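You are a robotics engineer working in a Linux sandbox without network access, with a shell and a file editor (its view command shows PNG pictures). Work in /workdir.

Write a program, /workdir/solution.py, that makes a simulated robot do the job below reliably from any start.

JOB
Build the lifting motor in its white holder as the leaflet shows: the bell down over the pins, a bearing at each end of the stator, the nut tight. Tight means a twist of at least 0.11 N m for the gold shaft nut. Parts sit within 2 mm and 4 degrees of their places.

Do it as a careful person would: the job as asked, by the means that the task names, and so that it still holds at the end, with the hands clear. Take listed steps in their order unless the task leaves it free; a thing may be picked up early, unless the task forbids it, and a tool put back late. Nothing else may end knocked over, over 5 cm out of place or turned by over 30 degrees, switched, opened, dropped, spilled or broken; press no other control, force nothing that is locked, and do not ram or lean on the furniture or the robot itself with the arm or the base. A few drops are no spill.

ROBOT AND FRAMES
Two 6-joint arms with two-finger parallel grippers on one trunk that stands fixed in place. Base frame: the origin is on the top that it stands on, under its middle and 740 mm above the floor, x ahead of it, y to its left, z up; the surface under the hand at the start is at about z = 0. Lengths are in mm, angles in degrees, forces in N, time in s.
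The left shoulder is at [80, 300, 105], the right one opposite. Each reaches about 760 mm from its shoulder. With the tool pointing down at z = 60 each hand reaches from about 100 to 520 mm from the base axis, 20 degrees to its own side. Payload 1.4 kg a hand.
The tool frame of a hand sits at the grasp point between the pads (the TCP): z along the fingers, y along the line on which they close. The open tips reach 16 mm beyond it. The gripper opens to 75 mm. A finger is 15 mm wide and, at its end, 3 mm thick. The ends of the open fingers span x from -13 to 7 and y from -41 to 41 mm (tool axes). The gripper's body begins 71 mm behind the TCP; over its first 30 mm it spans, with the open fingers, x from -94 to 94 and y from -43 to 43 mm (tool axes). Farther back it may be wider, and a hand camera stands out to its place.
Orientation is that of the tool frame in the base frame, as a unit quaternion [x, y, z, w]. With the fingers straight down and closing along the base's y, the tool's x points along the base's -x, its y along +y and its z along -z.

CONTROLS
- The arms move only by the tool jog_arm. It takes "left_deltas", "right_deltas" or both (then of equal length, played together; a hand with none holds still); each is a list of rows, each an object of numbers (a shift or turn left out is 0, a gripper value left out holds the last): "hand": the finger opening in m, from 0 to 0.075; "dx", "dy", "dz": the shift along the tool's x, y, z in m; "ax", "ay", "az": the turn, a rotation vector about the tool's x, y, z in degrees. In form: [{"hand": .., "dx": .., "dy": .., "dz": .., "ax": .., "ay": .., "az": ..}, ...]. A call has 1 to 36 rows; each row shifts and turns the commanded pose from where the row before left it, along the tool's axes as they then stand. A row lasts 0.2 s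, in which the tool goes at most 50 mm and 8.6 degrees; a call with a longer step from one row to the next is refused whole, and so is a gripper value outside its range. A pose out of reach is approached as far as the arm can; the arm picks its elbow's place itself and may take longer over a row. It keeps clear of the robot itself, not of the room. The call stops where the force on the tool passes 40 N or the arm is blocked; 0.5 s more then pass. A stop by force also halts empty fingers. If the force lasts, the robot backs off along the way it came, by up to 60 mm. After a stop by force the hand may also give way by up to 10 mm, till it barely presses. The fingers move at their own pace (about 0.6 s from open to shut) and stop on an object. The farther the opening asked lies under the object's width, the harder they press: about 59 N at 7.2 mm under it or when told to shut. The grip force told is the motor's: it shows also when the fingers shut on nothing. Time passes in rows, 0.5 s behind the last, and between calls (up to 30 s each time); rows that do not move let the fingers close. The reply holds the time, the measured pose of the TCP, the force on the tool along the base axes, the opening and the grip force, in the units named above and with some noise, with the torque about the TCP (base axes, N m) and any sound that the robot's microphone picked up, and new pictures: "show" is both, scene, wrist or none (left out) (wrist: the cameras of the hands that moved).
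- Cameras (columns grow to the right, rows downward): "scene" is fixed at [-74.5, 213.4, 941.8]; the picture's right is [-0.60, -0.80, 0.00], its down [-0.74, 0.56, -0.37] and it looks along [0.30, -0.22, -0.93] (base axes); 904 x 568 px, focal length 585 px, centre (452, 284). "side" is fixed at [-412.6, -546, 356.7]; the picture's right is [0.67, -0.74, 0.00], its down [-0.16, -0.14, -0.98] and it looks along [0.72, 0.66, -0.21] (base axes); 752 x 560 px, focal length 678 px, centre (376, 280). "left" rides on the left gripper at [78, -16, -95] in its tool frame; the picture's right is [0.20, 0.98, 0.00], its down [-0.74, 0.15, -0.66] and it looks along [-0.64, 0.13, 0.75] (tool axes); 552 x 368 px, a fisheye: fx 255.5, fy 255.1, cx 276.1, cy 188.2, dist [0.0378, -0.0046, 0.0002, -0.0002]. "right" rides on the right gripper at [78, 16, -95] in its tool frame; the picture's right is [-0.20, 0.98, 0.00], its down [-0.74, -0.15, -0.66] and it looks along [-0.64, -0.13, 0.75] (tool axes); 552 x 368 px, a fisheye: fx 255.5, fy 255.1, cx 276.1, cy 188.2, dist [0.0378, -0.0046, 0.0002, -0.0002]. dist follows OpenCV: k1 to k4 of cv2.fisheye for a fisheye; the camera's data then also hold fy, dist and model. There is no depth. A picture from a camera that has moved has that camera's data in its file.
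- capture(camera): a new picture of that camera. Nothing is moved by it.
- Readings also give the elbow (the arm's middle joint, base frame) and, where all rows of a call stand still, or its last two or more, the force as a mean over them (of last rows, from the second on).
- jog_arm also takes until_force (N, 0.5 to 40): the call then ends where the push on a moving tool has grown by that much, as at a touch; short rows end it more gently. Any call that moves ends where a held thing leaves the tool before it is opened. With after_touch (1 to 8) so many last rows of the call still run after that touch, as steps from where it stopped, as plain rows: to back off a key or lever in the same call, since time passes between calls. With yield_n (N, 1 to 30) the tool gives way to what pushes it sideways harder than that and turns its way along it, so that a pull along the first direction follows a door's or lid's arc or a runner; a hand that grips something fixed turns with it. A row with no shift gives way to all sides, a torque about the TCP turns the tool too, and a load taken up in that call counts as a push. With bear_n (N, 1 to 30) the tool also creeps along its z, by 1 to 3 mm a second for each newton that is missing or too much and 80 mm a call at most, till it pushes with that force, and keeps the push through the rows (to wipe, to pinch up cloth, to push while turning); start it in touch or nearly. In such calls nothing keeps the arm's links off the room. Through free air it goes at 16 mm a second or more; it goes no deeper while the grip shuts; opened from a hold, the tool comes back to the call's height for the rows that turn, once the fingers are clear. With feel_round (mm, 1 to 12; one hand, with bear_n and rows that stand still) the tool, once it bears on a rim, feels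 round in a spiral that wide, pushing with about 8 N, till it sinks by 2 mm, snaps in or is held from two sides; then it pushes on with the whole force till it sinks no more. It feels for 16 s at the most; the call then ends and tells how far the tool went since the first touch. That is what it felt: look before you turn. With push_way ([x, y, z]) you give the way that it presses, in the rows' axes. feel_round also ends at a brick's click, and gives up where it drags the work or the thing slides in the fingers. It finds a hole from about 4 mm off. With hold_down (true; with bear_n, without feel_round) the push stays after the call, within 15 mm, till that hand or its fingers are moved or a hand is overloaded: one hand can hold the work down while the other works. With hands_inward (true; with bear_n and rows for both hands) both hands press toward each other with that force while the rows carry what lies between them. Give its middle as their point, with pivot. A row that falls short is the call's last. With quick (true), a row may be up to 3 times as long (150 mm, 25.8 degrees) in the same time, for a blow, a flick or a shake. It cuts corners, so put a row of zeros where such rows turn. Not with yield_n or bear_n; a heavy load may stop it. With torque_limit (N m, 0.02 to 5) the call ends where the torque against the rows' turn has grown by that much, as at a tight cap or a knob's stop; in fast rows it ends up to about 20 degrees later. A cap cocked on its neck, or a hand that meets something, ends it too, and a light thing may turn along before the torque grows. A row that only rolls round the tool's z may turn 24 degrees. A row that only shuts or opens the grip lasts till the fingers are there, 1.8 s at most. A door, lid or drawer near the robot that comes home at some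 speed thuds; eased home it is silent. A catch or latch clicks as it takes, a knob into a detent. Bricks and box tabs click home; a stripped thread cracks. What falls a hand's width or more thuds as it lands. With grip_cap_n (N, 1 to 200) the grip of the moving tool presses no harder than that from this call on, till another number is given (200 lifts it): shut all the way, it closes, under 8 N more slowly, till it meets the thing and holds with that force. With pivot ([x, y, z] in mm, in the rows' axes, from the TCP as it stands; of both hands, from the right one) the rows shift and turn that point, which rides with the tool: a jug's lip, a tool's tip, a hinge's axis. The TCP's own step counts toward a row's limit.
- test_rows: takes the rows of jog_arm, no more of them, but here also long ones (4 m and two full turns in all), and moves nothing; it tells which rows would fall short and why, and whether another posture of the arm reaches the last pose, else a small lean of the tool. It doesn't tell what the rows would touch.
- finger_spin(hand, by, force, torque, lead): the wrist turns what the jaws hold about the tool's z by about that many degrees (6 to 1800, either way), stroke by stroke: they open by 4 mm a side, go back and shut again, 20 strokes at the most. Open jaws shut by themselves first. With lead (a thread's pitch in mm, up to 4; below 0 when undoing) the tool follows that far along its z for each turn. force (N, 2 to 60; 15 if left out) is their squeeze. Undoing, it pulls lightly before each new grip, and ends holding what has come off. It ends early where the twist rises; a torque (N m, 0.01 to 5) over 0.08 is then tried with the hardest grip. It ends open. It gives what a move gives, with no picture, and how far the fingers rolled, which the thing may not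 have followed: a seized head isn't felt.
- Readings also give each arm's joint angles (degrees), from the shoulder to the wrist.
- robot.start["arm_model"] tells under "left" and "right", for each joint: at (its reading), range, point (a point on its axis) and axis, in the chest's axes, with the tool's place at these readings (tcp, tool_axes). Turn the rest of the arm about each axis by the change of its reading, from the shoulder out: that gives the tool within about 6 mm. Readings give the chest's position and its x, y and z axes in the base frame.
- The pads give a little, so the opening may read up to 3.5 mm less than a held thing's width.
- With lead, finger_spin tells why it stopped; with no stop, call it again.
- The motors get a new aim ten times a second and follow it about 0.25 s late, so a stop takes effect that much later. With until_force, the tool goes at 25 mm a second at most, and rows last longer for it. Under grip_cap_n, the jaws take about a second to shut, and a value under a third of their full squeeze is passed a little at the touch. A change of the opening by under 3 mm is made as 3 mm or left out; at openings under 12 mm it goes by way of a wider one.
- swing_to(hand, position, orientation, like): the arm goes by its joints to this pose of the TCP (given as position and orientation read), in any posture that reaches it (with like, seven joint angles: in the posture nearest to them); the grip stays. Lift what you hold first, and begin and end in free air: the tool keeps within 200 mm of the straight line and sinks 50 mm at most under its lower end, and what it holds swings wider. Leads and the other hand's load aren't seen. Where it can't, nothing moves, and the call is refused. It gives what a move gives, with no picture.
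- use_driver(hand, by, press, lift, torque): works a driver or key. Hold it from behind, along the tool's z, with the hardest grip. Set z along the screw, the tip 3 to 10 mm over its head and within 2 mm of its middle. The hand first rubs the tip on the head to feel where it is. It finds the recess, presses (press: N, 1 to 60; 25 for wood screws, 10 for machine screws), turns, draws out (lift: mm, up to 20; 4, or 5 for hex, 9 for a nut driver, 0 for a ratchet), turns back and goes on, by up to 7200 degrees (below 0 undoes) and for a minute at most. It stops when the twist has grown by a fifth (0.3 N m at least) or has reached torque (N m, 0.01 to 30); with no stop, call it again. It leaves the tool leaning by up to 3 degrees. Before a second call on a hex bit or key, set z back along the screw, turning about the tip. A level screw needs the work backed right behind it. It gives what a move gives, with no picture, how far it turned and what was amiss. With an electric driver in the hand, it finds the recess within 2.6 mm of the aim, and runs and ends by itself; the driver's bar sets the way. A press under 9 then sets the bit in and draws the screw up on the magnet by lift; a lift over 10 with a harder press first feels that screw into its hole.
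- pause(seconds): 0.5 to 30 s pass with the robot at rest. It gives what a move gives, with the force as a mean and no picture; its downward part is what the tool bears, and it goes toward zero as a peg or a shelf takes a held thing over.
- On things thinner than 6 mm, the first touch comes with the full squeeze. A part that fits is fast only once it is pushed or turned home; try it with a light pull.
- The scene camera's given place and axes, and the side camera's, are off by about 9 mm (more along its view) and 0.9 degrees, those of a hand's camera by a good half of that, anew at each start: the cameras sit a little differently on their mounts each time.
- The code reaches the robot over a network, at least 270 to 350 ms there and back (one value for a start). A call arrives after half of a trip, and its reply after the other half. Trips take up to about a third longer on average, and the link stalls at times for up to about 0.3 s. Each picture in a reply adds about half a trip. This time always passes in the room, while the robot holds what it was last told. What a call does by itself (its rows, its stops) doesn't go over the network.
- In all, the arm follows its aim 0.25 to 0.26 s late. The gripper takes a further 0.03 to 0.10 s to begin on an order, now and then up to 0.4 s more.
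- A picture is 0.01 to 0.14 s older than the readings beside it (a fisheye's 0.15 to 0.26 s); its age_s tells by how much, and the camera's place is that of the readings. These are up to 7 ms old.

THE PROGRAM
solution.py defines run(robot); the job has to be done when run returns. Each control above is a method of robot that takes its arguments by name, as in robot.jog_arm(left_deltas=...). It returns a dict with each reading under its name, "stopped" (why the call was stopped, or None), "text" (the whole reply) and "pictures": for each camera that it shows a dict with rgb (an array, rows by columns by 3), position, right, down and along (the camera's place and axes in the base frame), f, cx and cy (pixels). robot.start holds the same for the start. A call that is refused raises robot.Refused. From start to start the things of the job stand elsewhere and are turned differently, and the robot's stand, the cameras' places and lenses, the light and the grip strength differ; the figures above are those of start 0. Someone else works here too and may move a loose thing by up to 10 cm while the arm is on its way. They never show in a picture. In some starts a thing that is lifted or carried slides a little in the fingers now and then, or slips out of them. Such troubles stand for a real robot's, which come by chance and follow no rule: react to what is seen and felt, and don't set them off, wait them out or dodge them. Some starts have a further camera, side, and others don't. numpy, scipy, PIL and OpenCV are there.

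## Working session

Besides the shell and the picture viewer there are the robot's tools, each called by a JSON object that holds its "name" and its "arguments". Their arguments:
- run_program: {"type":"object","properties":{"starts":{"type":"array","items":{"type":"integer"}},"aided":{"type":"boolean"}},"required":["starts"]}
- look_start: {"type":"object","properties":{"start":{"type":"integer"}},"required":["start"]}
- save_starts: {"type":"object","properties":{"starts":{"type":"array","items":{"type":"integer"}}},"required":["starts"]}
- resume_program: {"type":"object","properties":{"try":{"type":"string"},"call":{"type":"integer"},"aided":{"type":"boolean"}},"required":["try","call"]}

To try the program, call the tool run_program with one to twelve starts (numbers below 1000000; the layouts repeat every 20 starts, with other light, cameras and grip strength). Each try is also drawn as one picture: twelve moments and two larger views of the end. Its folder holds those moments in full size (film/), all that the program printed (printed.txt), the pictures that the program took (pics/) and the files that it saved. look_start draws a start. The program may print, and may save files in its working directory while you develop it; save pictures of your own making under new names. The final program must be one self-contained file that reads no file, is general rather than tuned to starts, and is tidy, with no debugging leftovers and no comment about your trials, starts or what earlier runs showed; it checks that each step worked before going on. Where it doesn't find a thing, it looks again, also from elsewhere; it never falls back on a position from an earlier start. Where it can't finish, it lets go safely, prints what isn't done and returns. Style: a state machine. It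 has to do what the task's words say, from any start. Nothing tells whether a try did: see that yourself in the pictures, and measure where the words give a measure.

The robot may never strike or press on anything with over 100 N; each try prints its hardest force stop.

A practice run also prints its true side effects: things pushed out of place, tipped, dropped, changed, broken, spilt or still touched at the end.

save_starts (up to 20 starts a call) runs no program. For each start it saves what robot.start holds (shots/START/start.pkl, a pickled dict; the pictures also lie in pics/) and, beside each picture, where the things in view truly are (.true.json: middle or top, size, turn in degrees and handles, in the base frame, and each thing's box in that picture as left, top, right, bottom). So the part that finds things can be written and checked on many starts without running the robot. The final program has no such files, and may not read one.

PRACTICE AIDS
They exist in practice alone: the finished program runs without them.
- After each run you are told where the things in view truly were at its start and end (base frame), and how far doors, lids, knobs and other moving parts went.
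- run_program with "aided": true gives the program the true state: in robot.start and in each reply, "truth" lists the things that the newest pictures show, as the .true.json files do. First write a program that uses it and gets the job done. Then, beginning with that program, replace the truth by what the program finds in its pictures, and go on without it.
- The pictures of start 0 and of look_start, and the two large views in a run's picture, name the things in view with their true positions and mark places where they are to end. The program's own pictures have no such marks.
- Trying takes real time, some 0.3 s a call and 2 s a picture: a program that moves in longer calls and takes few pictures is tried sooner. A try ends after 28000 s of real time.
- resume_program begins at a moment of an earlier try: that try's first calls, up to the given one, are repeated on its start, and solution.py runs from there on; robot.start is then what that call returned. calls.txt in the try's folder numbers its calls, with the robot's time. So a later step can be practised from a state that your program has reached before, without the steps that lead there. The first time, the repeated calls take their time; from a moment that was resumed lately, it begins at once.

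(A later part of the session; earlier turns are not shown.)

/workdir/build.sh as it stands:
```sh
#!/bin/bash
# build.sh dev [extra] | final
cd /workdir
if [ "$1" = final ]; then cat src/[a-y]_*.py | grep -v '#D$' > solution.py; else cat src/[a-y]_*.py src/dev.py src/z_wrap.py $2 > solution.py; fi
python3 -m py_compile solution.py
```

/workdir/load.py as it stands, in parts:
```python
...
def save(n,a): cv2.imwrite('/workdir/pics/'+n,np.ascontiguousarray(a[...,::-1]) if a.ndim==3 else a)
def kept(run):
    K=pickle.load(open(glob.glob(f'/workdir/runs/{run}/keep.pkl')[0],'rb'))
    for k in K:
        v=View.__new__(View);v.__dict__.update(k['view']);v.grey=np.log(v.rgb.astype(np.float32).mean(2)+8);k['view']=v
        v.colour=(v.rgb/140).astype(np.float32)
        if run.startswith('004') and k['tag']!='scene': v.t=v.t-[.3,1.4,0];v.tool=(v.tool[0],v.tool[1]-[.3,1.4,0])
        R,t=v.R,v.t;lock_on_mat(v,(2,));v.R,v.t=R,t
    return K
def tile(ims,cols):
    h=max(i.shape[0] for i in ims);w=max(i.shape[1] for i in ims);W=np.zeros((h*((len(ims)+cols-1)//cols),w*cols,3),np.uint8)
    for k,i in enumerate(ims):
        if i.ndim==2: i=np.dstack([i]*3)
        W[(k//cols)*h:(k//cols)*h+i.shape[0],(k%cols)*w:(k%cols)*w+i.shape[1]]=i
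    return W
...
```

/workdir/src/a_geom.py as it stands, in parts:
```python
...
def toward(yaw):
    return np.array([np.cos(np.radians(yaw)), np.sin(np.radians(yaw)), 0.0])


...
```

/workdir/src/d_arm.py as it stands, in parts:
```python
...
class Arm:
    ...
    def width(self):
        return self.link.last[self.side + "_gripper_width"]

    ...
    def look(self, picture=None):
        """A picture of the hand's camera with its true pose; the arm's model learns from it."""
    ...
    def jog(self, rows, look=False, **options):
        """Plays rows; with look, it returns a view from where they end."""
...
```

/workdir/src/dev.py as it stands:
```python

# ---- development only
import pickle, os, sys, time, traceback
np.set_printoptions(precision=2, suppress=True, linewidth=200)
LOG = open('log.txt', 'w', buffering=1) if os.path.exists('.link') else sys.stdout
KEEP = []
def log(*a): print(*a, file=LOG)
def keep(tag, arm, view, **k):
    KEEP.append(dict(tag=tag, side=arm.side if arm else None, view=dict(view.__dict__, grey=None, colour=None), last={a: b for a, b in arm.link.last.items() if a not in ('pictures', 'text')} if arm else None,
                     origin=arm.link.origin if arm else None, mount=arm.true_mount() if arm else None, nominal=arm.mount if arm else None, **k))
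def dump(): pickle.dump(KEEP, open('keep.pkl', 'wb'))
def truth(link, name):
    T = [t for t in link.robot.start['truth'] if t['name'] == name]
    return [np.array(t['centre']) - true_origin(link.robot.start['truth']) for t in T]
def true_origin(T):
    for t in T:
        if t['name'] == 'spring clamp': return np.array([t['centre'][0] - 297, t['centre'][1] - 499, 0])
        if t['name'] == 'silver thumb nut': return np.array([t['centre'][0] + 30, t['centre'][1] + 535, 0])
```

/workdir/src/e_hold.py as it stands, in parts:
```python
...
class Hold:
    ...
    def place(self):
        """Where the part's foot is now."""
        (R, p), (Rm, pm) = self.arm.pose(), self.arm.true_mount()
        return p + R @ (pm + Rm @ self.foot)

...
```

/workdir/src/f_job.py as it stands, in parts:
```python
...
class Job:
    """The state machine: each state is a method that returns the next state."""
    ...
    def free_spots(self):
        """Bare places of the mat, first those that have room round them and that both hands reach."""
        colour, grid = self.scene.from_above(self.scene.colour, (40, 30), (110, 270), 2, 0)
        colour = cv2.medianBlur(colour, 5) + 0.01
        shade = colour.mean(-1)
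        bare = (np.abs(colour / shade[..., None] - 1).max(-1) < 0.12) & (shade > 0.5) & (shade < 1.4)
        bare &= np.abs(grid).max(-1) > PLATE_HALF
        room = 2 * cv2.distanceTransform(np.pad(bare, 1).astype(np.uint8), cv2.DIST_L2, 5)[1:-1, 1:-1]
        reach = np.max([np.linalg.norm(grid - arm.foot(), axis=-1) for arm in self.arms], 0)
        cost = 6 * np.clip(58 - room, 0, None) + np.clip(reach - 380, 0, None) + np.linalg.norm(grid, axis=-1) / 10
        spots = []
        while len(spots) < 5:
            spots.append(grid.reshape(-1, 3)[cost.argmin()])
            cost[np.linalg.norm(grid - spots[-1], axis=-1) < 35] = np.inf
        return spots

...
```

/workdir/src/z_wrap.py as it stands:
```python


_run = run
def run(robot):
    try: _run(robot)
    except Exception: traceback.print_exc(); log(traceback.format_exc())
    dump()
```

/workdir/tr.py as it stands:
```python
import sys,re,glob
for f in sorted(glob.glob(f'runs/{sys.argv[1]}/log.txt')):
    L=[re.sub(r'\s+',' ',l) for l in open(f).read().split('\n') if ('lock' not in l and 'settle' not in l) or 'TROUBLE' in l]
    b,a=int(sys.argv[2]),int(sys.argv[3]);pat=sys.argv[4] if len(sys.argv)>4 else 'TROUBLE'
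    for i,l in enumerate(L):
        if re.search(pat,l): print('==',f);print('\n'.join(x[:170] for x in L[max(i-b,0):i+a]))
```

View /workdir/pics/m.png

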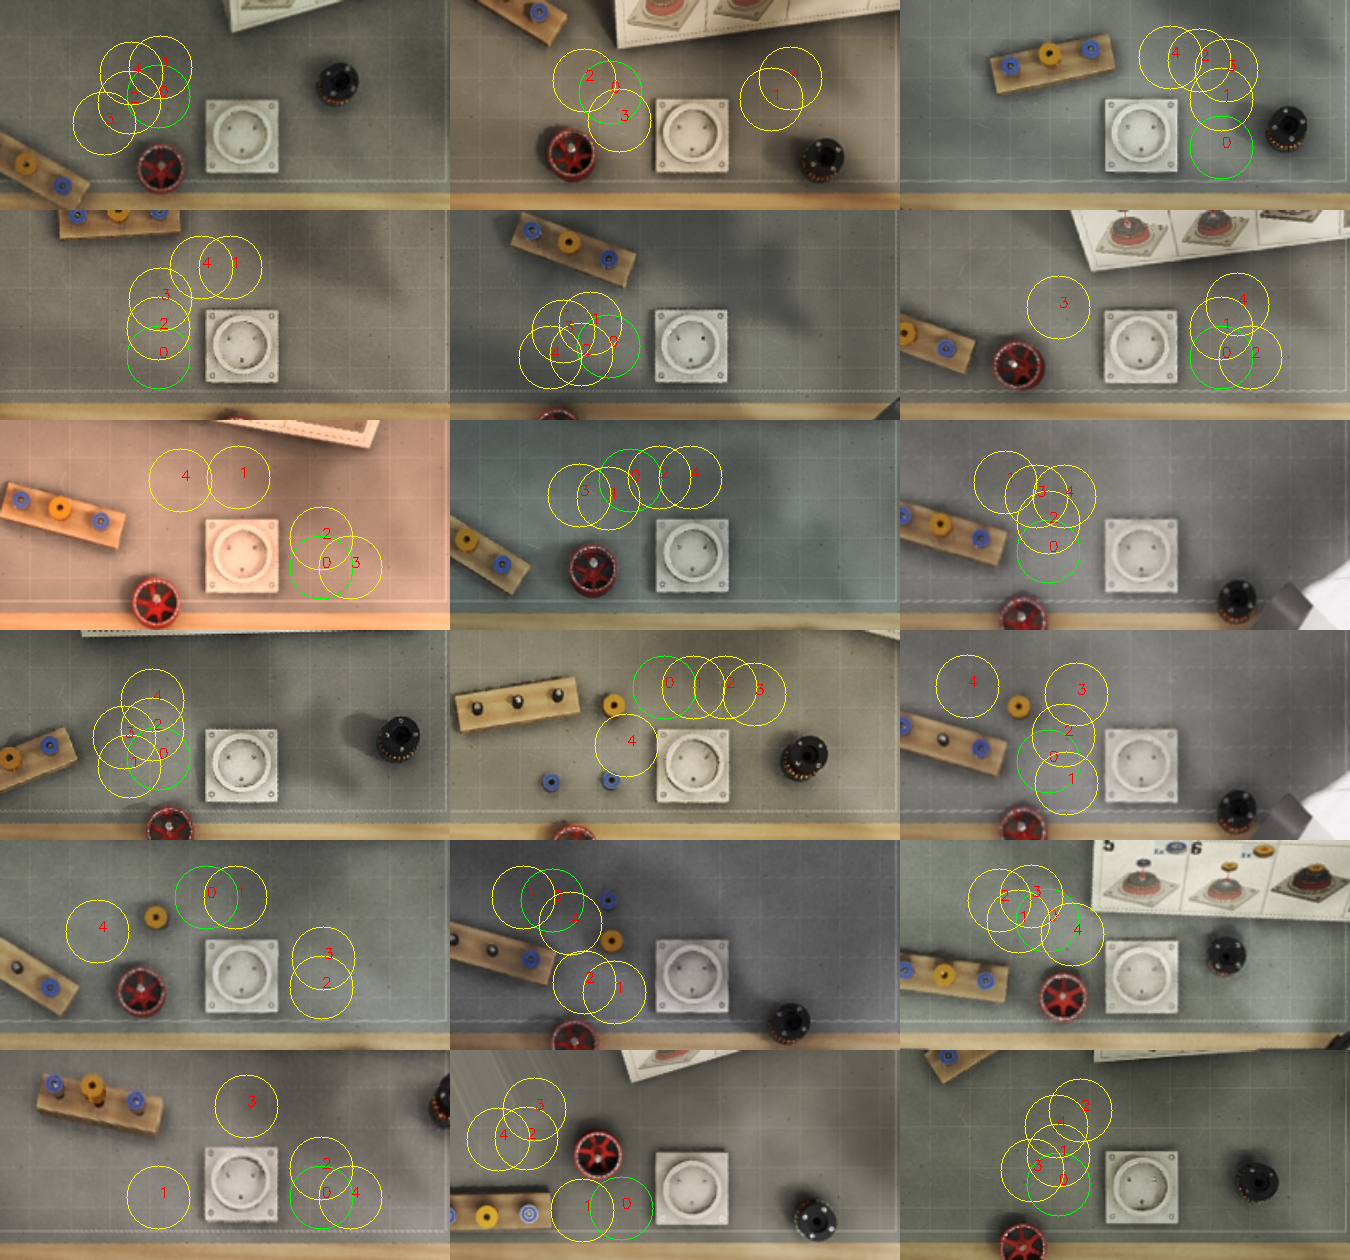

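```bash
cd /workdir && sed -i 's/cost = 6 \* np.clip(58 - room/cost = 10 * np.clip(58 - room/' src/f_job.py && cat > exp_drop.py <<'E'

# experiment: parts fall from the fingers near the holder
DROP_STEPS, LAST, OFFSETS = (0, 2), 3, [0, 0, 6, 12, 20, 30, 45]
_carry = Job.carry
DROPPED = set()
def carry(self):
    if self.done not in DROP_STEPS or self.done in DROPPED: return _carry(self)
    DROPPED.add(self.done)
    rng = np.random.default_rng(int(self.link.robot.start['pictures']['scene']['rgb'].sum()) + self.done)
    off = rng.choice(OFFSETS) * toward(rng.uniform(0, 360))
    axis = self.axis; self.axis = axis + off
    try: _carry(self)
    finally: self.axis = axis
    arm = self.arm; log('INJECT', arm.hold.kind.name, off, arm.hold.place())
    w = arm.width(); hold, arm.hold = arm.hold, None
    arm.jog([{"hand": (w + 9) / 1000}, {}, {}]); arm.hold = hold
    keep('drop', arm, arm.look())
    arm.jog([{"hand": (w - 12) / 1000}])
Job.carry = carry
_check = Job.check
def check(self):
    s = _check(self)
    return self.clear if self.done == LAST else s
Job.check = check
E
./build.sh dev exp_drop.py
```

```text
(no output)
```

{"name": "run_program", "arguments": {"starts": [0,1,2,3,5,6,7,10]}}

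```text
start 0: the program ran to its end; ended at 561 s after 361 calls; force stops 0; side effects: lift stator is still touched; picture: runs/020_start0/film.png
truly, at the start (base frame, mm): red motor bell middle [126.0, 89.0, 24.0], turned 170.0 degrees; ball bearing middle [300.0, 207.0, 24.0], turned -81.0 degrees; wound stator middle [239.0, -194.0, 16.0], turned 83.0 degrees; ball bearing middle [317.0, 108.0, 24.0], turned -81.0 degrees; gold shaft nut middle [308.0, 158.0, 28.0], turned 99.0 degrees; leaflet middle [531.0, -169.0, 133.0], turned -105.0 degrees; bearing peg board middle [308.0, 158.0, 13.0], turned -81.0 degrees; spring clamp middle [531.0, 439.0, 13.0], turned 125.0 degrees; green cell middle [284.0, -461.0, 41.0], turned 90.0 degrees; green cell middle [284.0, -507.0, 41.0], turned 90.0 degrees; wooden cell rack middle [284.0, -530.0, 15.0], turned -90.0 degrees; green cell middle [284.0, -553.0, 41.0], turned 90.0 degrees; green cell middle [284.0, -599.0, 41.0], turned 90.0 degrees; silver thumb nut middle [204.0, -595.0, 8.0], turned 90.0 degrees
truly, at the end (base frame, mm): red motor bell middle [234.0, -60.0, 32.0], turned 151.0 degrees; ball bearing middle [300.0, 207.0, 24.0], turned -81.0 degrees; wound stator middle [122.0, -381.0, 24.0], turned 23.0 degrees; ball bearing middle [235.0, -60.0, 19.0], turned -107.0 degrees; gold shaft nut middle [309.0, 158.0, 28.0], turned 99.0 degrees; green cell middle [284.0, -461.0, 41.0], turned 90.0 degrees; green cell middle [284.0, -507.0, 41.0], turned 90.0 degrees; green cell middle [284.0, -553.0, 41.0], turned 90.0 degrees; wooden cell rack middle [284.0, -530.0, 15.0], turned -90.0 degrees; silver thumb nut middle [204.0, -595.0, 8.0], turned 90.0 degrees; green cell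 middle [284.0, -599.0, 41.0], turned 90.0 degrees; bearing peg board middle [309.0, 158.0, 13.0], turned -81.0 degrees; white pack shell middle [249.0, -730.0, 49.0], turned -90.0 degrees; spring clamp middle [531.0, 439.0, 13.0], turned 125.0 degrees; leaflet middle [531.0, -169.0, 133.0], turned -105.0 degrees
carry: the bell slipped out of the fingers
carry: the stator slipped out of the fingers
grip: the fingers didn't shut on the stator
grip: the fingers didn't shut on the stator
grip: the fingers didn't shut on the stator
grip: the fingers didn't shut on the stator
grip: the fingers didn't shut on the stator
grip: the fingers didn't shut on the stator
grip: the fingers didn't shut on the stator
grip: the fingers didn't shut on the stator
Not done: the stator; the upper bearing; the nut, tight

start 1: the program ran to its end; ended at 1212 s after 585 calls; force stops 0; side effects: none; picture: runs/020_start1/film.png
truly, at the start (base frame, mm): red motor bell middle [93.0, 73.0, 24.0], turned -113.0 degrees; ball bearing middle [190.0, 231.0, 24.0], turned -98.0 degrees; wound stator middle [208.0, -164.0, 16.0], turned 92.0 degrees; ball bearing middle [177.0, 132.0, 24.0], turned -98.0 degrees; gold shaft nut middle [184.0, 182.0, 28.0], turned 82.0 degrees; green cell middle [234.0, -461.0, 41.0], turned 90.0 degrees; green cell middle [234.0, -507.0, 41.0], turned 90.0 degrees; green cell middle [234.0, -553.0, 41.0], turned 90.0 degrees; wooden cell rack middle [234.0, -530.0, 15.0], turned -90.0 degrees; green cell middle [234.0, -599.0, 41.0], turned 90.0 degrees; silver thumb nut middle [154.0, -595.0, 8.0], turned 90.0 degrees; spring clamp middle [481.0, 439.0, 13.0], turned 125.0 degrees; bearing peg board middle [184.0, 182.0, 13.0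], turned -98.0 degrees; leaflet middle [354.0, -211.0, 133.0], turned -92.0 degrees; white pack shell middle [199.0, -730.0, 49.0], turned -90.0 degrees; leaflet middle [488.0, -730.0, 133.0], turned -90.0 degrees
truly, at the end (base frame, mm): red motor bell middle [198.0, -117.0, 32.0], turned -168.0 degrees; ball bearing middle [281.0, 107.0, 4.0], turned -4.0 degrees; wound stator middle [208.0, -165.0, 16.0], turned 92.0 degrees; ball bearing middle [177.0, 132.0, 24.0], turned -98.0 degrees; gold shaft nut middle [184.0, 182.0, 28.0], turned 82.0 degrees; green cell middle [234.0, -461.0, 41.0], turned 90.0 degrees; green cell middle [234.0, -507.0, 41.0], turned 90.0 degrees; green cell middle [234.0, -553.0, 41.0], turned 90.0 degrees; wooden cell rack middle [234.0, -530.0, 15.0], turned -90.0 degrees; green cell middle [234.0, -599.0, 41.0], turned 90.0 degrees; silver thumb nut middle [154.0, -595.0, 8.0], turned 90.0 degrees; bearing peg board middle [184.0, 182.0, 13.0], turned -98.0 degrees; leaflet middle [363.0, -217.0, 133.0], turned -94.0 degrees; spring clamp middle [481.0, 439.0, 13.0], turned 125.0 degrees; leaflet middle [488.0, -730.0, 133.0], turned -90.0 degrees
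carry: the bell slipped out of the fingers
lower: the bearing doesn't go down past 51 mm
set_down: there is no bare place for the bearing
set_down: there is no bare place for the bearing
set_down: there is no bare place for the bearing
set_down: there is no bare place for the bearing
set_down: there is no bare place for the bearing
set_down: there is no bare place for the bearing
set_down: there is no bare place for the bearing
set_down: there is no bare place for the bearing
give_up: there is no bare place for the bearing
Not done: the lower bearing; the stator; the upper bearing; the nut, tight

start 2: the program ran to its end; ended at 387 s after 282 calls; force stops 0; side effects: none; picture: runs/020_start2/film.png
truly, at the start (base frame, mm): red motor bell middle [179.0, 102.0, 24.0], turned -45.0 degrees; ball bearing middle [373.0, 274.0, 24.0], turned -80.0 degrees; wound stator middle [344.0, -200.0, 16.0], turned 129.0 degrees; ball bearing middle [390.0, 175.0, 24.0], turned -80.0 degrees; gold shaft nut middle [382.0, 224.0, 28.0], turned 100.0 degrees; bearing peg board middle [382.0, 224.0, 13.0], turned -80.0 degrees; green cell middle [334.0, -411.0, 41.0], turned 90.0 degrees; green cell middle [334.0, -457.0, 41.0], turned 90.0 degrees; wooden cell rack middle [334.0, -480.0, 15.0], turned -90.0 degrees; green cell middle [334.0, -503.0, 41.0], turned 90.0 degrees; green cell middle [334.0, -549.0, 41.0], turned 90.0 degrees; spring clamp middle [581.0, 489.0, 13.0], turned 125.0 degrees; silver thumb nut middle [254.0, -545.0, 8.0], turned 90.0 degrees; leaflet middle [605.0, 62.0, 133.0], turned -84.0 degrees; white pack shell middle [299.0, -680.0, 49.0], turned -90.0 degrees; leaflet middle [588.0, -680.0, 133.0], turned -90.0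 degrees
truly, at the end (base frame, mm): red motor bell middle [284.0, -10.0, 32.0], turned -150.0 degrees; ball bearing middle [373.0, 274.0, 24.0], turned -80.0 degrees; wound stator middle [285.0, -10.0, 31.0], turned 165.0 degrees; ball bearing middle [284.0, -10.0, 19.0], turned -109.0 degrees; gold shaft nut middle [382.0, 224.0, 28.0], turned 100.0 degrees; green cell middle [334.0, -411.0, 41.0], turned 90.0 degrees; green cell middle [334.0, -457.0, 41.0], turned 90.0 degrees; green cell middle [334.0, -503.0, 41.0], turned 90.0 degrees; wooden cell rack middle [334.0, -480.0, 15.0], turned -90.0 degrees; silver thumb nut middle [254.0, -545.0, 8.0], turned 90.0 degrees; green cell middle [334.0, -549.0, 41.0], turned 90.0 degrees; bearing peg board middle [382.0, 224.0, 13.0], turned -80.0 degrees; white pack shell middle [299.0, -680.0, 49.0], turned -90.0 degrees; spring clamp middle [581.0, 489.0, 13.0], turned 125.0 degrees
carry: the bell slipped out of the fingers
carry: the stator slipped out of the fingers
Not done: the upper bearing; the nut, tight

start 3: the program ran to its end; ended at 297 s after 176 calls; force stops 0; side effects: none; picture: runs/020_start3/film.png
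truly, at the start (base frame, mm): red motor bell middle [118.0, -67.0, 24.0], turned 41.0 degrees; ball bearing middle [114.0, 119.0, 24.0], turned -57.0 degrees; wound stator middle [287.0, -134.0, 16.0], turned -45.0 degrees; ball bearing middle [169.0, 35.0, 24.0], turned -57.0 degrees; gold shaft nut middle [141.0, 77.0, 28.0], turned 123.0 degrees; leaflet middle [513.0, -238.0, 133.0], turned -95.0 degrees; spring clamp middle [481.0, 339.0, 13.0], turned 125.0 degrees; green cell middle [234.0, -561.0, 41.0], turned 90.0 degrees; bearing peg board middle [141.0, 77.0, 13.0], turned -57.0 degrees; green cell middle [234.0, -607.0, 41.0], turned 90.0 degrees; wooden cell rack middle [234.0, -630.0, 15.0], turned -90.0 degrees; green cell middle [234.0, -653.0, 41.0], turned 90.0 degrees; green cell middle [234.0, -699.0, 41.0], turned 90.0 degrees
truly, at the end (base frame, mm): red motor bell middle [184.0, -160.0, 32.0], turned 79.0 degrees; ball bearing middle [114.0, 119.0, 24.0], turned -57.0 degrees; wound stator middle [184.0, -159.0, 31.0], turned -41.0 degrees; ball bearing middle [184.0, -160.0, 19.0], turned -99.0 degrees; gold shaft nut middle [141.0, 77.0, 28.0], turned 123.0 degrees; green cell middle [234.0, -561.0, 41.0], turned 90.0 degrees; green cell middle [234.0, -607.0, 41.0], turned 90.0 degrees; wooden cell rack middle [234.0, -630.0, 15.0], turned -90.0 degrees; green cell middle [234.0, -653.0, 41.0], turned 90.0 degrees; spring clamp middle [481.0, 339.0, 13.0], turned 125.0 degrees; green cell middle [234.0, -699.0, 41.0], turned 90.0 degrees; bearing peg board middle [141.0, 77.0, 13.0], turned -57.0 degrees; silver thumb nut middle [154.0, -695.0, 8.0], turned 90.0 degrees; leaflet middle [513.0, -238.0, 133.0], turned -95.0 degrees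; white pack shell middle [199.0, -830.0, 49.0], turned -90.0 degrees
carry: the bell slipped out of the fingers
carry: the stator slipped out of the fingers
Not done: the upper bearing; the nut, tight

start 5: the program ran to its end; ended at 736 s after 590 calls; force stops 0; side effects: none; picture: runs/020_start5/film.png
truly, at the start (base frame, mm): red motor bell middle [230.0, 127.0, 24.0], turned 174.0 degrees; ball bearing middle [248.0, 305.0, 24.0], turned -62.0 degrees; wound stator middle [68.0, -86.0, 16.0], turned -150.0 degrees; ball bearing middle [295.0, 216.0, 24.0], turned -62.0 degrees; gold shaft nut middle [272.0, 261.0, 28.0], turned 118.0 degrees; green cell middle [234.0, -411.0, 41.0], turned 90.0 degrees; bearing peg board middle [272.0, 261.0, 13.0], turned -62.0 degrees; leaflet middle [414.0, -141.0, 133.0], turned -79.0 degrees; green cell middle [234.0, -457.0, 41.0], turned 90.0 degrees; wooden cell rack middle [234.0, -480.0, 15.0], turned -90.0 degrees; green cell middle [234.0, -503.0, 41.0], turned 90.0 degrees; spring clamp middle [481.0, 489.0, 13.0], turned 125.0 degrees; green cell middle [234.0, -549.0, 41.0], turned 90.0 degrees; silver thumb nut middle [154.0, -545.0, 8.0], turned 90.0 degrees; white pack shell middle [199.0, -680.0, 49.0], turned -90.0 degrees; leaflet middle [488.0, -680.0, 133.0], turned -90.0 degrees
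truly, at the end (base frame, mm): red motor bell middle [183.0, -10.0, 32.0], turned -152.0 degrees; ball bearing middle [248.0, 305.0, 24.0], turned -62.0 degrees; wound stator middle [-18.0, -123.0, 16.0], turned -144.0 degrees; ball bearing middle [183.0, -10.0, 19.0], turned -117.0 degrees; gold shaft nut middle [272.0, 261.0, 28.0], turned 118.0 degrees; green cell middle [234.0, -411.0, 41.0], turned 90.0 degrees; green cell middle [234.0, -457.0, 41.0], turned 90.0 degrees; green cell middle [234.0, -503.0, 41.0], turned 90.0 degrees; wooden cell rack middle [234.0, -480.0, 15.0], turned -90.0 degrees; green cell middle [234.0, -549.0, 41.0], turned 90.0 degrees; silver thumb nut middle [154.0, -545.0, 8.0], turned 90.0 degrees; bearing peg board middle [272.0, 261.0, 13.0], turned -62.0 degrees; white pack shell middle [199.0, -680.0, 49.0], turned -90.0 degrees; spring clamp middle [481.0, 489.0, 13.0], turned 125.0 degrees; leaflet middle [414.0, -141.0, 133.0], turned -79.0 degrees; leaflet middle [488.0, -680.0, 133.0], turned -90.0 degrees
carry: the bell slipped out of the fingers
grip: the fingers didn't shut on the stator
grip: the fingers didn't shut on the stator
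grip: the fingers didn't shut on the stator
grip: the fingers didn't shut on the stator
grip: the fingers didn't shut on the stator
grip: the fingers didn't shut on the stator
grip: the fingers didn't shut on the stator
grip: the fingers didn't shut on the stator
grip: the fingers didn't shut on the stator
Not done: the stator; the upper bearing; the nut, tight

start 6: the program ran to its end; ended at 405 s after 258 calls; force stops 0; side effects: none; picture: runs/020_start6/film.png
truly, at the start (base frame, mm): red motor bell middle [121.0, -88.0, 24.0], turned -59.0 degrees; ball bearing middle [386.0, 183.0, 24.0], turned -109.0 degrees; wound stator middle [392.0, -254.0, 16.0], turned -138.0 degrees; ball bearing middle [355.0, 88.0, 24.0], turned -109.0 degrees; gold shaft nut middle [371.0, 135.0, 28.0], turned 71.0 degrees; bearing peg board middle [371.0, 135.0, 13.0], turned -109.0 degrees; spring clamp middle [581.0, 389.0, 13.0], turned 125.0 degrees; green cell middle [334.0, -511.0, 41.0], turned 90.0 degrees; leaflet middle [583.0, -120.0, 133.0], turned -96.0 degrees; green cell middle [334.0, -557.0, 41.0], turned 90.0 degrees; wooden cell rack middle [334.0, -580.0, 15.0], turned -90.0 degrees; green cell middle [334.0, -603.0, 41.0], turned 90.0 degrees; green cell middle [334.0, -649.0, 41.0], turned 90.0 degrees; silver thumb nut middle [254.0, -645.0, 8.0], turned 90.0 degrees
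truly, at the end (base frame, mm): red motor bell middle [300.0, -95.0, 42.0], turned -146.0 degrees; ball bearing middle [386.0, 183.0, 24.0], turned -109.0 degrees; wound stator middle [392.0, -254.0, 16.0], turned -138.0 degrees; ball bearing middle [355.0, 88.0, 24.0], turned -109.0 degrees; gold shaft nut middle [371.0, 135.0, 28.0], turned 71.0 degrees; green cell middle [334.0, -511.0, 41.0], turned 90.0 degrees; green cell middle [334.0, -557.0, 41.0], turned 90.0 degrees; wooden cell rack middle [334.0, -580.0, 15.0], turned -90.0 degrees; green cell middle [334.0, -603.0, 41.0], turned 90.0 degrees; bearing peg board middle [371.0, 135.0, 13.0], turned -109.0 degrees; silver thumb nut middle [254.0, -645.0, 8.0], turned 90.0 degrees; green cell middle [334.0, -649.0, 41.0], turned 90.0 degrees; spring clamp middle [581.0, 389.0, 13.0], turned 125.0 degrees
carry: the bell slipped out of the fingers
find: no bell is to be seen
find: no bell is to be seen
find: no bell is to be seen
find: no bell is to be seen
find: no bell is to be seen
find: no bell is to be seen
find: no bell is to be seen
find: no bell is to be seen
Not done: the bell over the pins; the lower bearing; the stator; the upper bearing; the nut, tight

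start 7: the program ran to its end; ended at 657 s after 362 calls; force stops 0; side effects: none; picture: runs/020_start7/film.png
truly, at the start (base frame, mm): red motor bell middle [198.0, -22.0, 24.0], turned -55.0 degrees; ball bearing middle [263.0, 216.0, 24.0], turned -68.0 degrees; wound stator middle [311.0, -303.0, 16.0], turned 137.0 degrees; ball bearing middle [301.0, 124.0, 24.0], turned -68.0 degrees; gold shaft nut middle [282.0, 170.0, 28.0], turned 112.0 degrees; bearing peg board middle [282.0, 170.0, 13.0], turned -68.0 degrees; leaflet middle [545.0, -119.0, 133.0], turned -89.0 degrees; spring clamp middle [581.0, 389.0, 13.0], turned 125.0 degrees; green cell middle [334.0, -511.0, 41.0], turned 90.0 degrees; green cell middle [334.0, -557.0, 41.0], turned 90.0 degrees; wooden cell rack middle [334.0, -580.0, 15.0], turned -90.0 degrees; green cell middle [334.0, -603.0, 41.0], turned 90.0 degrees; green cell middle [334.0, -649.0, 41.0], turned 90.0 degrees; silver thumb nut middle [254.0, -645.0, 8.0], turned 90.0 degrees
truly, at the end (base frame, mm): red motor bell middle [283.0, -109.0, 32.0], turned -90.0 degrees; ball bearing middle [283.0, -109.0, 19.0], turned -86.0 degrees; wound stator middle [317.0, -139.0, 34.0], turned -175.0 degrees; ball bearing middle [301.0, 124.0, 24.0], turned -68.0 degrees; gold shaft nut middle [282.0, 170.0, 28.0], turned 112.0 degrees; green cell middle [334.0, -511.0, 41.0], turned 90.0 degrees; bearing peg board middle [282.0, 170.0, 13.0], turned -68.0 degrees; green cell middle [334.0, -557.0, 41.0], turned 90.0 degrees; wooden cell rack middle [334.0, -580.0, 15.0], turned -90.0 degrees; green cell middle [334.0, -603.0, 41.0], turned 90.0 degrees; silver thumb nut middle [254.0, -645.0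, 8.0], turned 90.0 degrees; green cell middle [334.0, -649.0, 41.0], turned 90.0 degrees; spring clamp middle [581.0, 389.0, 13.0], turned 125.0 degrees; white pack shell middle [299.0, -780.0, 49.0], turned -90.0 degrees
carry: the bell slipped out of the fingers
carry: the stator slipped out of the fingers
find: no stator is to be seen
find: no stator is to be seen
find: no stator is to be seen
find: no stator is to be seen
find: no stator is to be seen
find: no stator is to be seen
find: no stator is to be seen
find: no stator is to be seen
Not done: the stator; the upper bearing; the nut, tight

start 10: the program ran to its end; ended at 351 s after 237 calls; force stops 0; side effects: none; picture: runs/020_start10/film.png
truly, at the start (base frame, mm): red motor bell middle [104.0, 30.0, 24.0], turned -113.0 degrees; ball bearing middle [391.0, 213.0, 24.0], turned -102.0 degrees; wound stator middle [379.0, -267.0, 16.0], turned 155.0 degrees; ball bearing middle [370.0, 115.0, 24.0], turned -102.0 degrees; gold shaft nut middle [381.0, 164.0, 28.0], turned 78.0 degrees; green cell middle [334.0, -411.0, 41.0], turned 90.0 degrees; bearing peg board middle [381.0, 164.0, 13.0], turned -102.0 degrees; green cell middle [334.0, -457.0, 41.0], turned 90.0 degrees; leaflet middle [555.0, -154.0, 133.0], turned -93.0 degrees; wooden cell rack middle [334.0, -480.0, 15.0], turned -90.0 degrees; green cell middle [334.0, -503.0, 41.0], turned 90.0 degrees; green cell middle [334.0, -549.0, 41.0], turned 90.0 degrees; spring clamp middle [581.0, 489.0, 13.0], turned 125.0 degrees; silver thumb nut middle [254.0, -545.0, 8.0], turned 90.0 degrees; white pack shell middle [299.0, -680.0, 49.0], turned -90.0 degrees; leaflet middle [588.0, -680.0, 133.0], turned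 -90.0 degrees
truly, at the end (base frame, mm): red motor bell middle [284.0, -10.0, 32.0], turned -90.0 degrees; ball bearing middle [391.0, 213.0, 24.0], turned -102.0 degrees; wound stator middle [284.0, -11.0, 31.0], turned 139.0 degrees; ball bearing middle [284.0, -11.0, 19.0], turned -127.0 degrees; gold shaft nut middle [381.0, 164.0, 28.0], turned 78.0 degrees; green cell middle [334.0, -411.0, 41.0], turned 90.0 degrees; green cell middle [334.0, -457.0, 41.0], turned 90.0 degrees; green cell middle [334.0, -503.0, 41.0], turned 90.0 degrees; wooden cell rack middle [334.0, -480.0, 15.0], turned -90.0 degrees; silver thumb nut middle [254.0, -545.0, 8.0], turned 90.0 degrees; green cell middle [334.0, -549.0, 41.0], turned 90.0 degrees; white pack shell middle [299.0, -680.0, 49.0], turned -90.0 degrees; bearing peg board middle [381.0, 164.0, 13.0], turned -102.0 degrees; spring clamp middle [581.0, 489.0, 13.0], turned 125.0 degrees; leaflet middle [555.0, -154.0, 133.0], turned -93.0 degrees
carry: the bell slipped out of the fingers
carry: the stator slipped out of the fingers
Not done: the upper bearing; the nut, tight
```

```bash
cd /workdir && grep -h INJECT runs/020*/log.txt /dev/null -H | cut -c1-120; python3 tr.py '020_start5' 14 1 "didn't shut" | head -50
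```

```text
runs/020_start0/log.txt:INJECT bell [-1.93  5.68  0.  ] [-4.2   4.27 47.1 ]
runs/020_start0/log.txt:INJECT stator [ -8.84 -17.94   0.  ] [ -6.44 -19.26  68.95]
runs/020_start1/log.txt:INJECT bell [ 0. -0.  0.] [-1.5   2.56 50.58]
runs/020_start10/log.txt:INJECT bell [-0.  0.  0.] [-1.86 -2.15 51.01]
runs/020_start10/log.txt:INJECT stator [-0.  0.  0.] [ 1.32 -0.65 64.22]
runs/020_start2/log.txt:INJECT bell [0. 0. 0.] [-6.46  1.95 48.23]
runs/020_start2/log.txt:INJECT stator [-0.  0.  0.] [ 1.38 -1.91 69.94]
runs/020_start3/log.txt:INJECT bell [  0.6  -19.99   0.  ] [  1.05 -16.27  48.23]
runs/020_start3/log.txt:INJECT stator [-33.15  30.43   0.  ] [-32.32  28.09  67.6 ]
runs/020_start5/log.txt:INJECT bell [ 3.18 -5.09  0.  ] [ 6.48 -4.78 46.57]
runs/020_start6/log.txt:INJECT bell [ -0.77 -11.98   0.  ] [-4.24 -9.3  50.61]
runs/020_start7/log.txt:INJECT bell [-19.86   2.37   0.  ] [-21.2    4.29  48.36]
runs/020_start7/log.txt:INJECT stator [ 22.49 -19.86   0.  ] [ 22.61 -20.04  67.59]
== runs/020_start5/log.txt
 284.2 approach 164
 near [(array([-27.3, -15.2, 21.3]), 2, 0.56)] True True
 292.1 plan 166
 plan right lean 0 yaw 0.0 61.22944279421127 [ -12. -102. 0.]
 292.1 approach 179
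 near [(array([-12.1, -16.3, 30.8]), 3, 0.55), (array([-7.4, -6.2, -1.2]), 11, 0.52), (array([-7.4, -5.3, 24.3]), 24, 0.51)] True True
 306.1 plan 180
 plan right lean 0 yaw 0.0 61.22944279421127 [ -12. -102. 0.]
 306.1 approach 193
 near [(array([-10.1, -17.5, 32.2]), 4, 0.55)] True True
 318.5 grip 194
 pre [-10.69 -17. 32.45] 0.5636363636363636 [-0.86 0.54 0.84] True
 pre [ -9.57 -14.6 27.46] 0.6 [-0.35 -0.82 4.85] True
 gripped [ -9.58 -17.1 27.36] 0.42424242424242425 0.0 [ -9.08 -16.68 61.67]
TROUBLE the fingers didn't shut on the stator
== runs/020_start5/log.txt
 gripped [ -9.58 -17.1 27.36] 0.42424242424242425 0.0 [ -9.08 -16.68 61.67]
TROUBLE the fingers didn't shut on the stator
 335.5 recover 204
 339.5 review 206
 review [-1.79 -1.21 12.18] 0.34545454545454546
 near [(array([ -6.8, -16.1, 33.9]), 11, 0.55)] True True
 347.9 plan 220
 plan right lean 0 yaw 0.0 61.22944279421127 [ -12. -102. 0.]
 347.9 approach 233
 near [(array([ -9.1, -17.3, 33. ]), 7, 0.53), (array([ -7. , -11.9, 22.3]), 2, 0.5)] True True
 362.4 grip 235
 pre [-11.07 -15.68 32.35] 0.5333333333333333 [0.73 1.11 1.1 ] True
 pre [-10.46 -16.44 28.29] 0.5818181818181818 [ 0.44 -0.08 3.51] True
 gripped [ -8.93 -14.78 26.86] 0.4 0.0 [-10.05 -16.54 63.18]
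TROUBLE the fingers didn't shut on the stator
== runs/020_start5/log.txt
 gripped [ -8.93 -14.78 26.86] 0.4 0.0 [-10.05 -16.54 63.18]
TROUBLE the fingers didn't shut on the stator
 379.3 recover 245
 383.6 review 247
 review [-1.17 -0.7 11.94] 0.3090909090909091
 near [(array([ -8.7, -10.7, 33.1]), 5, 0.5)] True True
 391.8 plan 261
 plan right lean 0 yaw 0.0 61.22944279421127 [ -12. -102. 0.]
 391.8 approach 274
 near [(array([ -8.2, -11.4, 22.3]), 3, 0.54), (array([-11.4, -16.9, 33.3]), 7, 0.53)] True True
 406.2 grip 276
 pre [ -7.68 -10.97 20.3 ] 0.49696969696969695 [-0.57 0.13 2.13] True
 pre [ -6.03 -13.9 24.68] 0.43636363636363634 [ 3.98 1.85 -4.62] True
 gripped [ -8.94 -13.81 26.3 ] 0.41818181818181815 0.0 [ -7.49 -16.03 61.02]
TROUBLE the fingers didn't shut on the stator
== runs/020_start5/log.txt
 gripped [ -8.94 -13.81 26.3 ] 0.41818181818181815 0.0 [ -7.49 -16.03 61.02]
```

View /workdir/runs/020_start5/film.png

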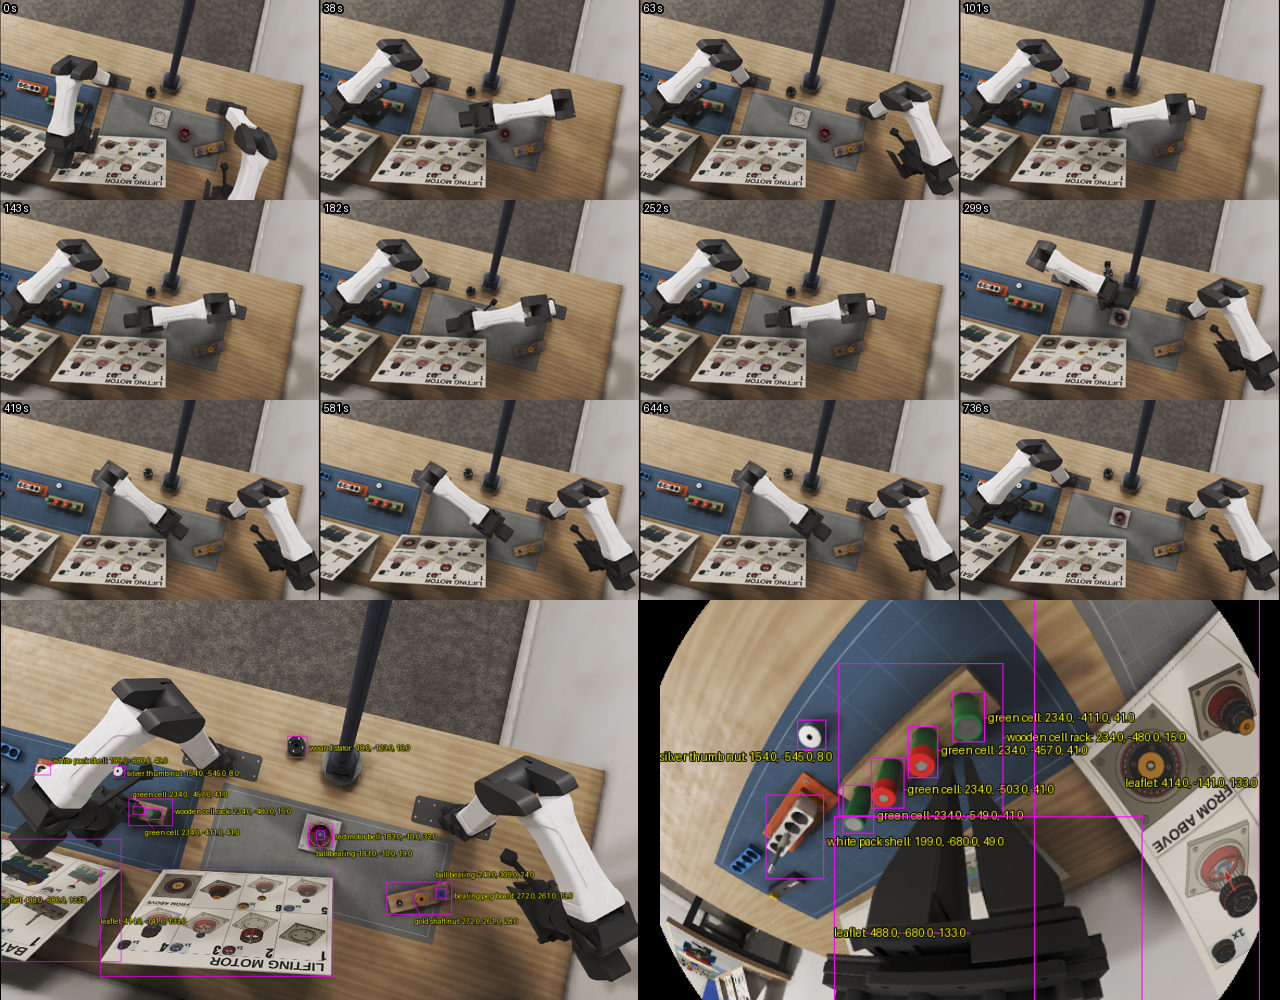

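```bash
cd /workdir && cat > drops.py <<'E'
from load import *
ims=[]
for d in sorted(glob.glob('runs/'+sys.argv[1])):
    K=kept(d.split('/')[-1]);prev=None;n=0
    for i,k in enumerate(K):
        if k['tag']=='drop': n=2
        if n and k['tag'] in('drop','review','hover'):
            n-=1
            a=np.ascontiguousarray(k['view'].rgb[70:340,130:430]);cv2.putText(a,f"{d[9:]} {i} {k['tag']}",(3,14),0,.5,(255,255,0),1,cv2.LINE_AA);ims.append(a)
save('m.png',tile(ims,6))
E
python3 drops.py '020*'
```

```text
(no output)
```

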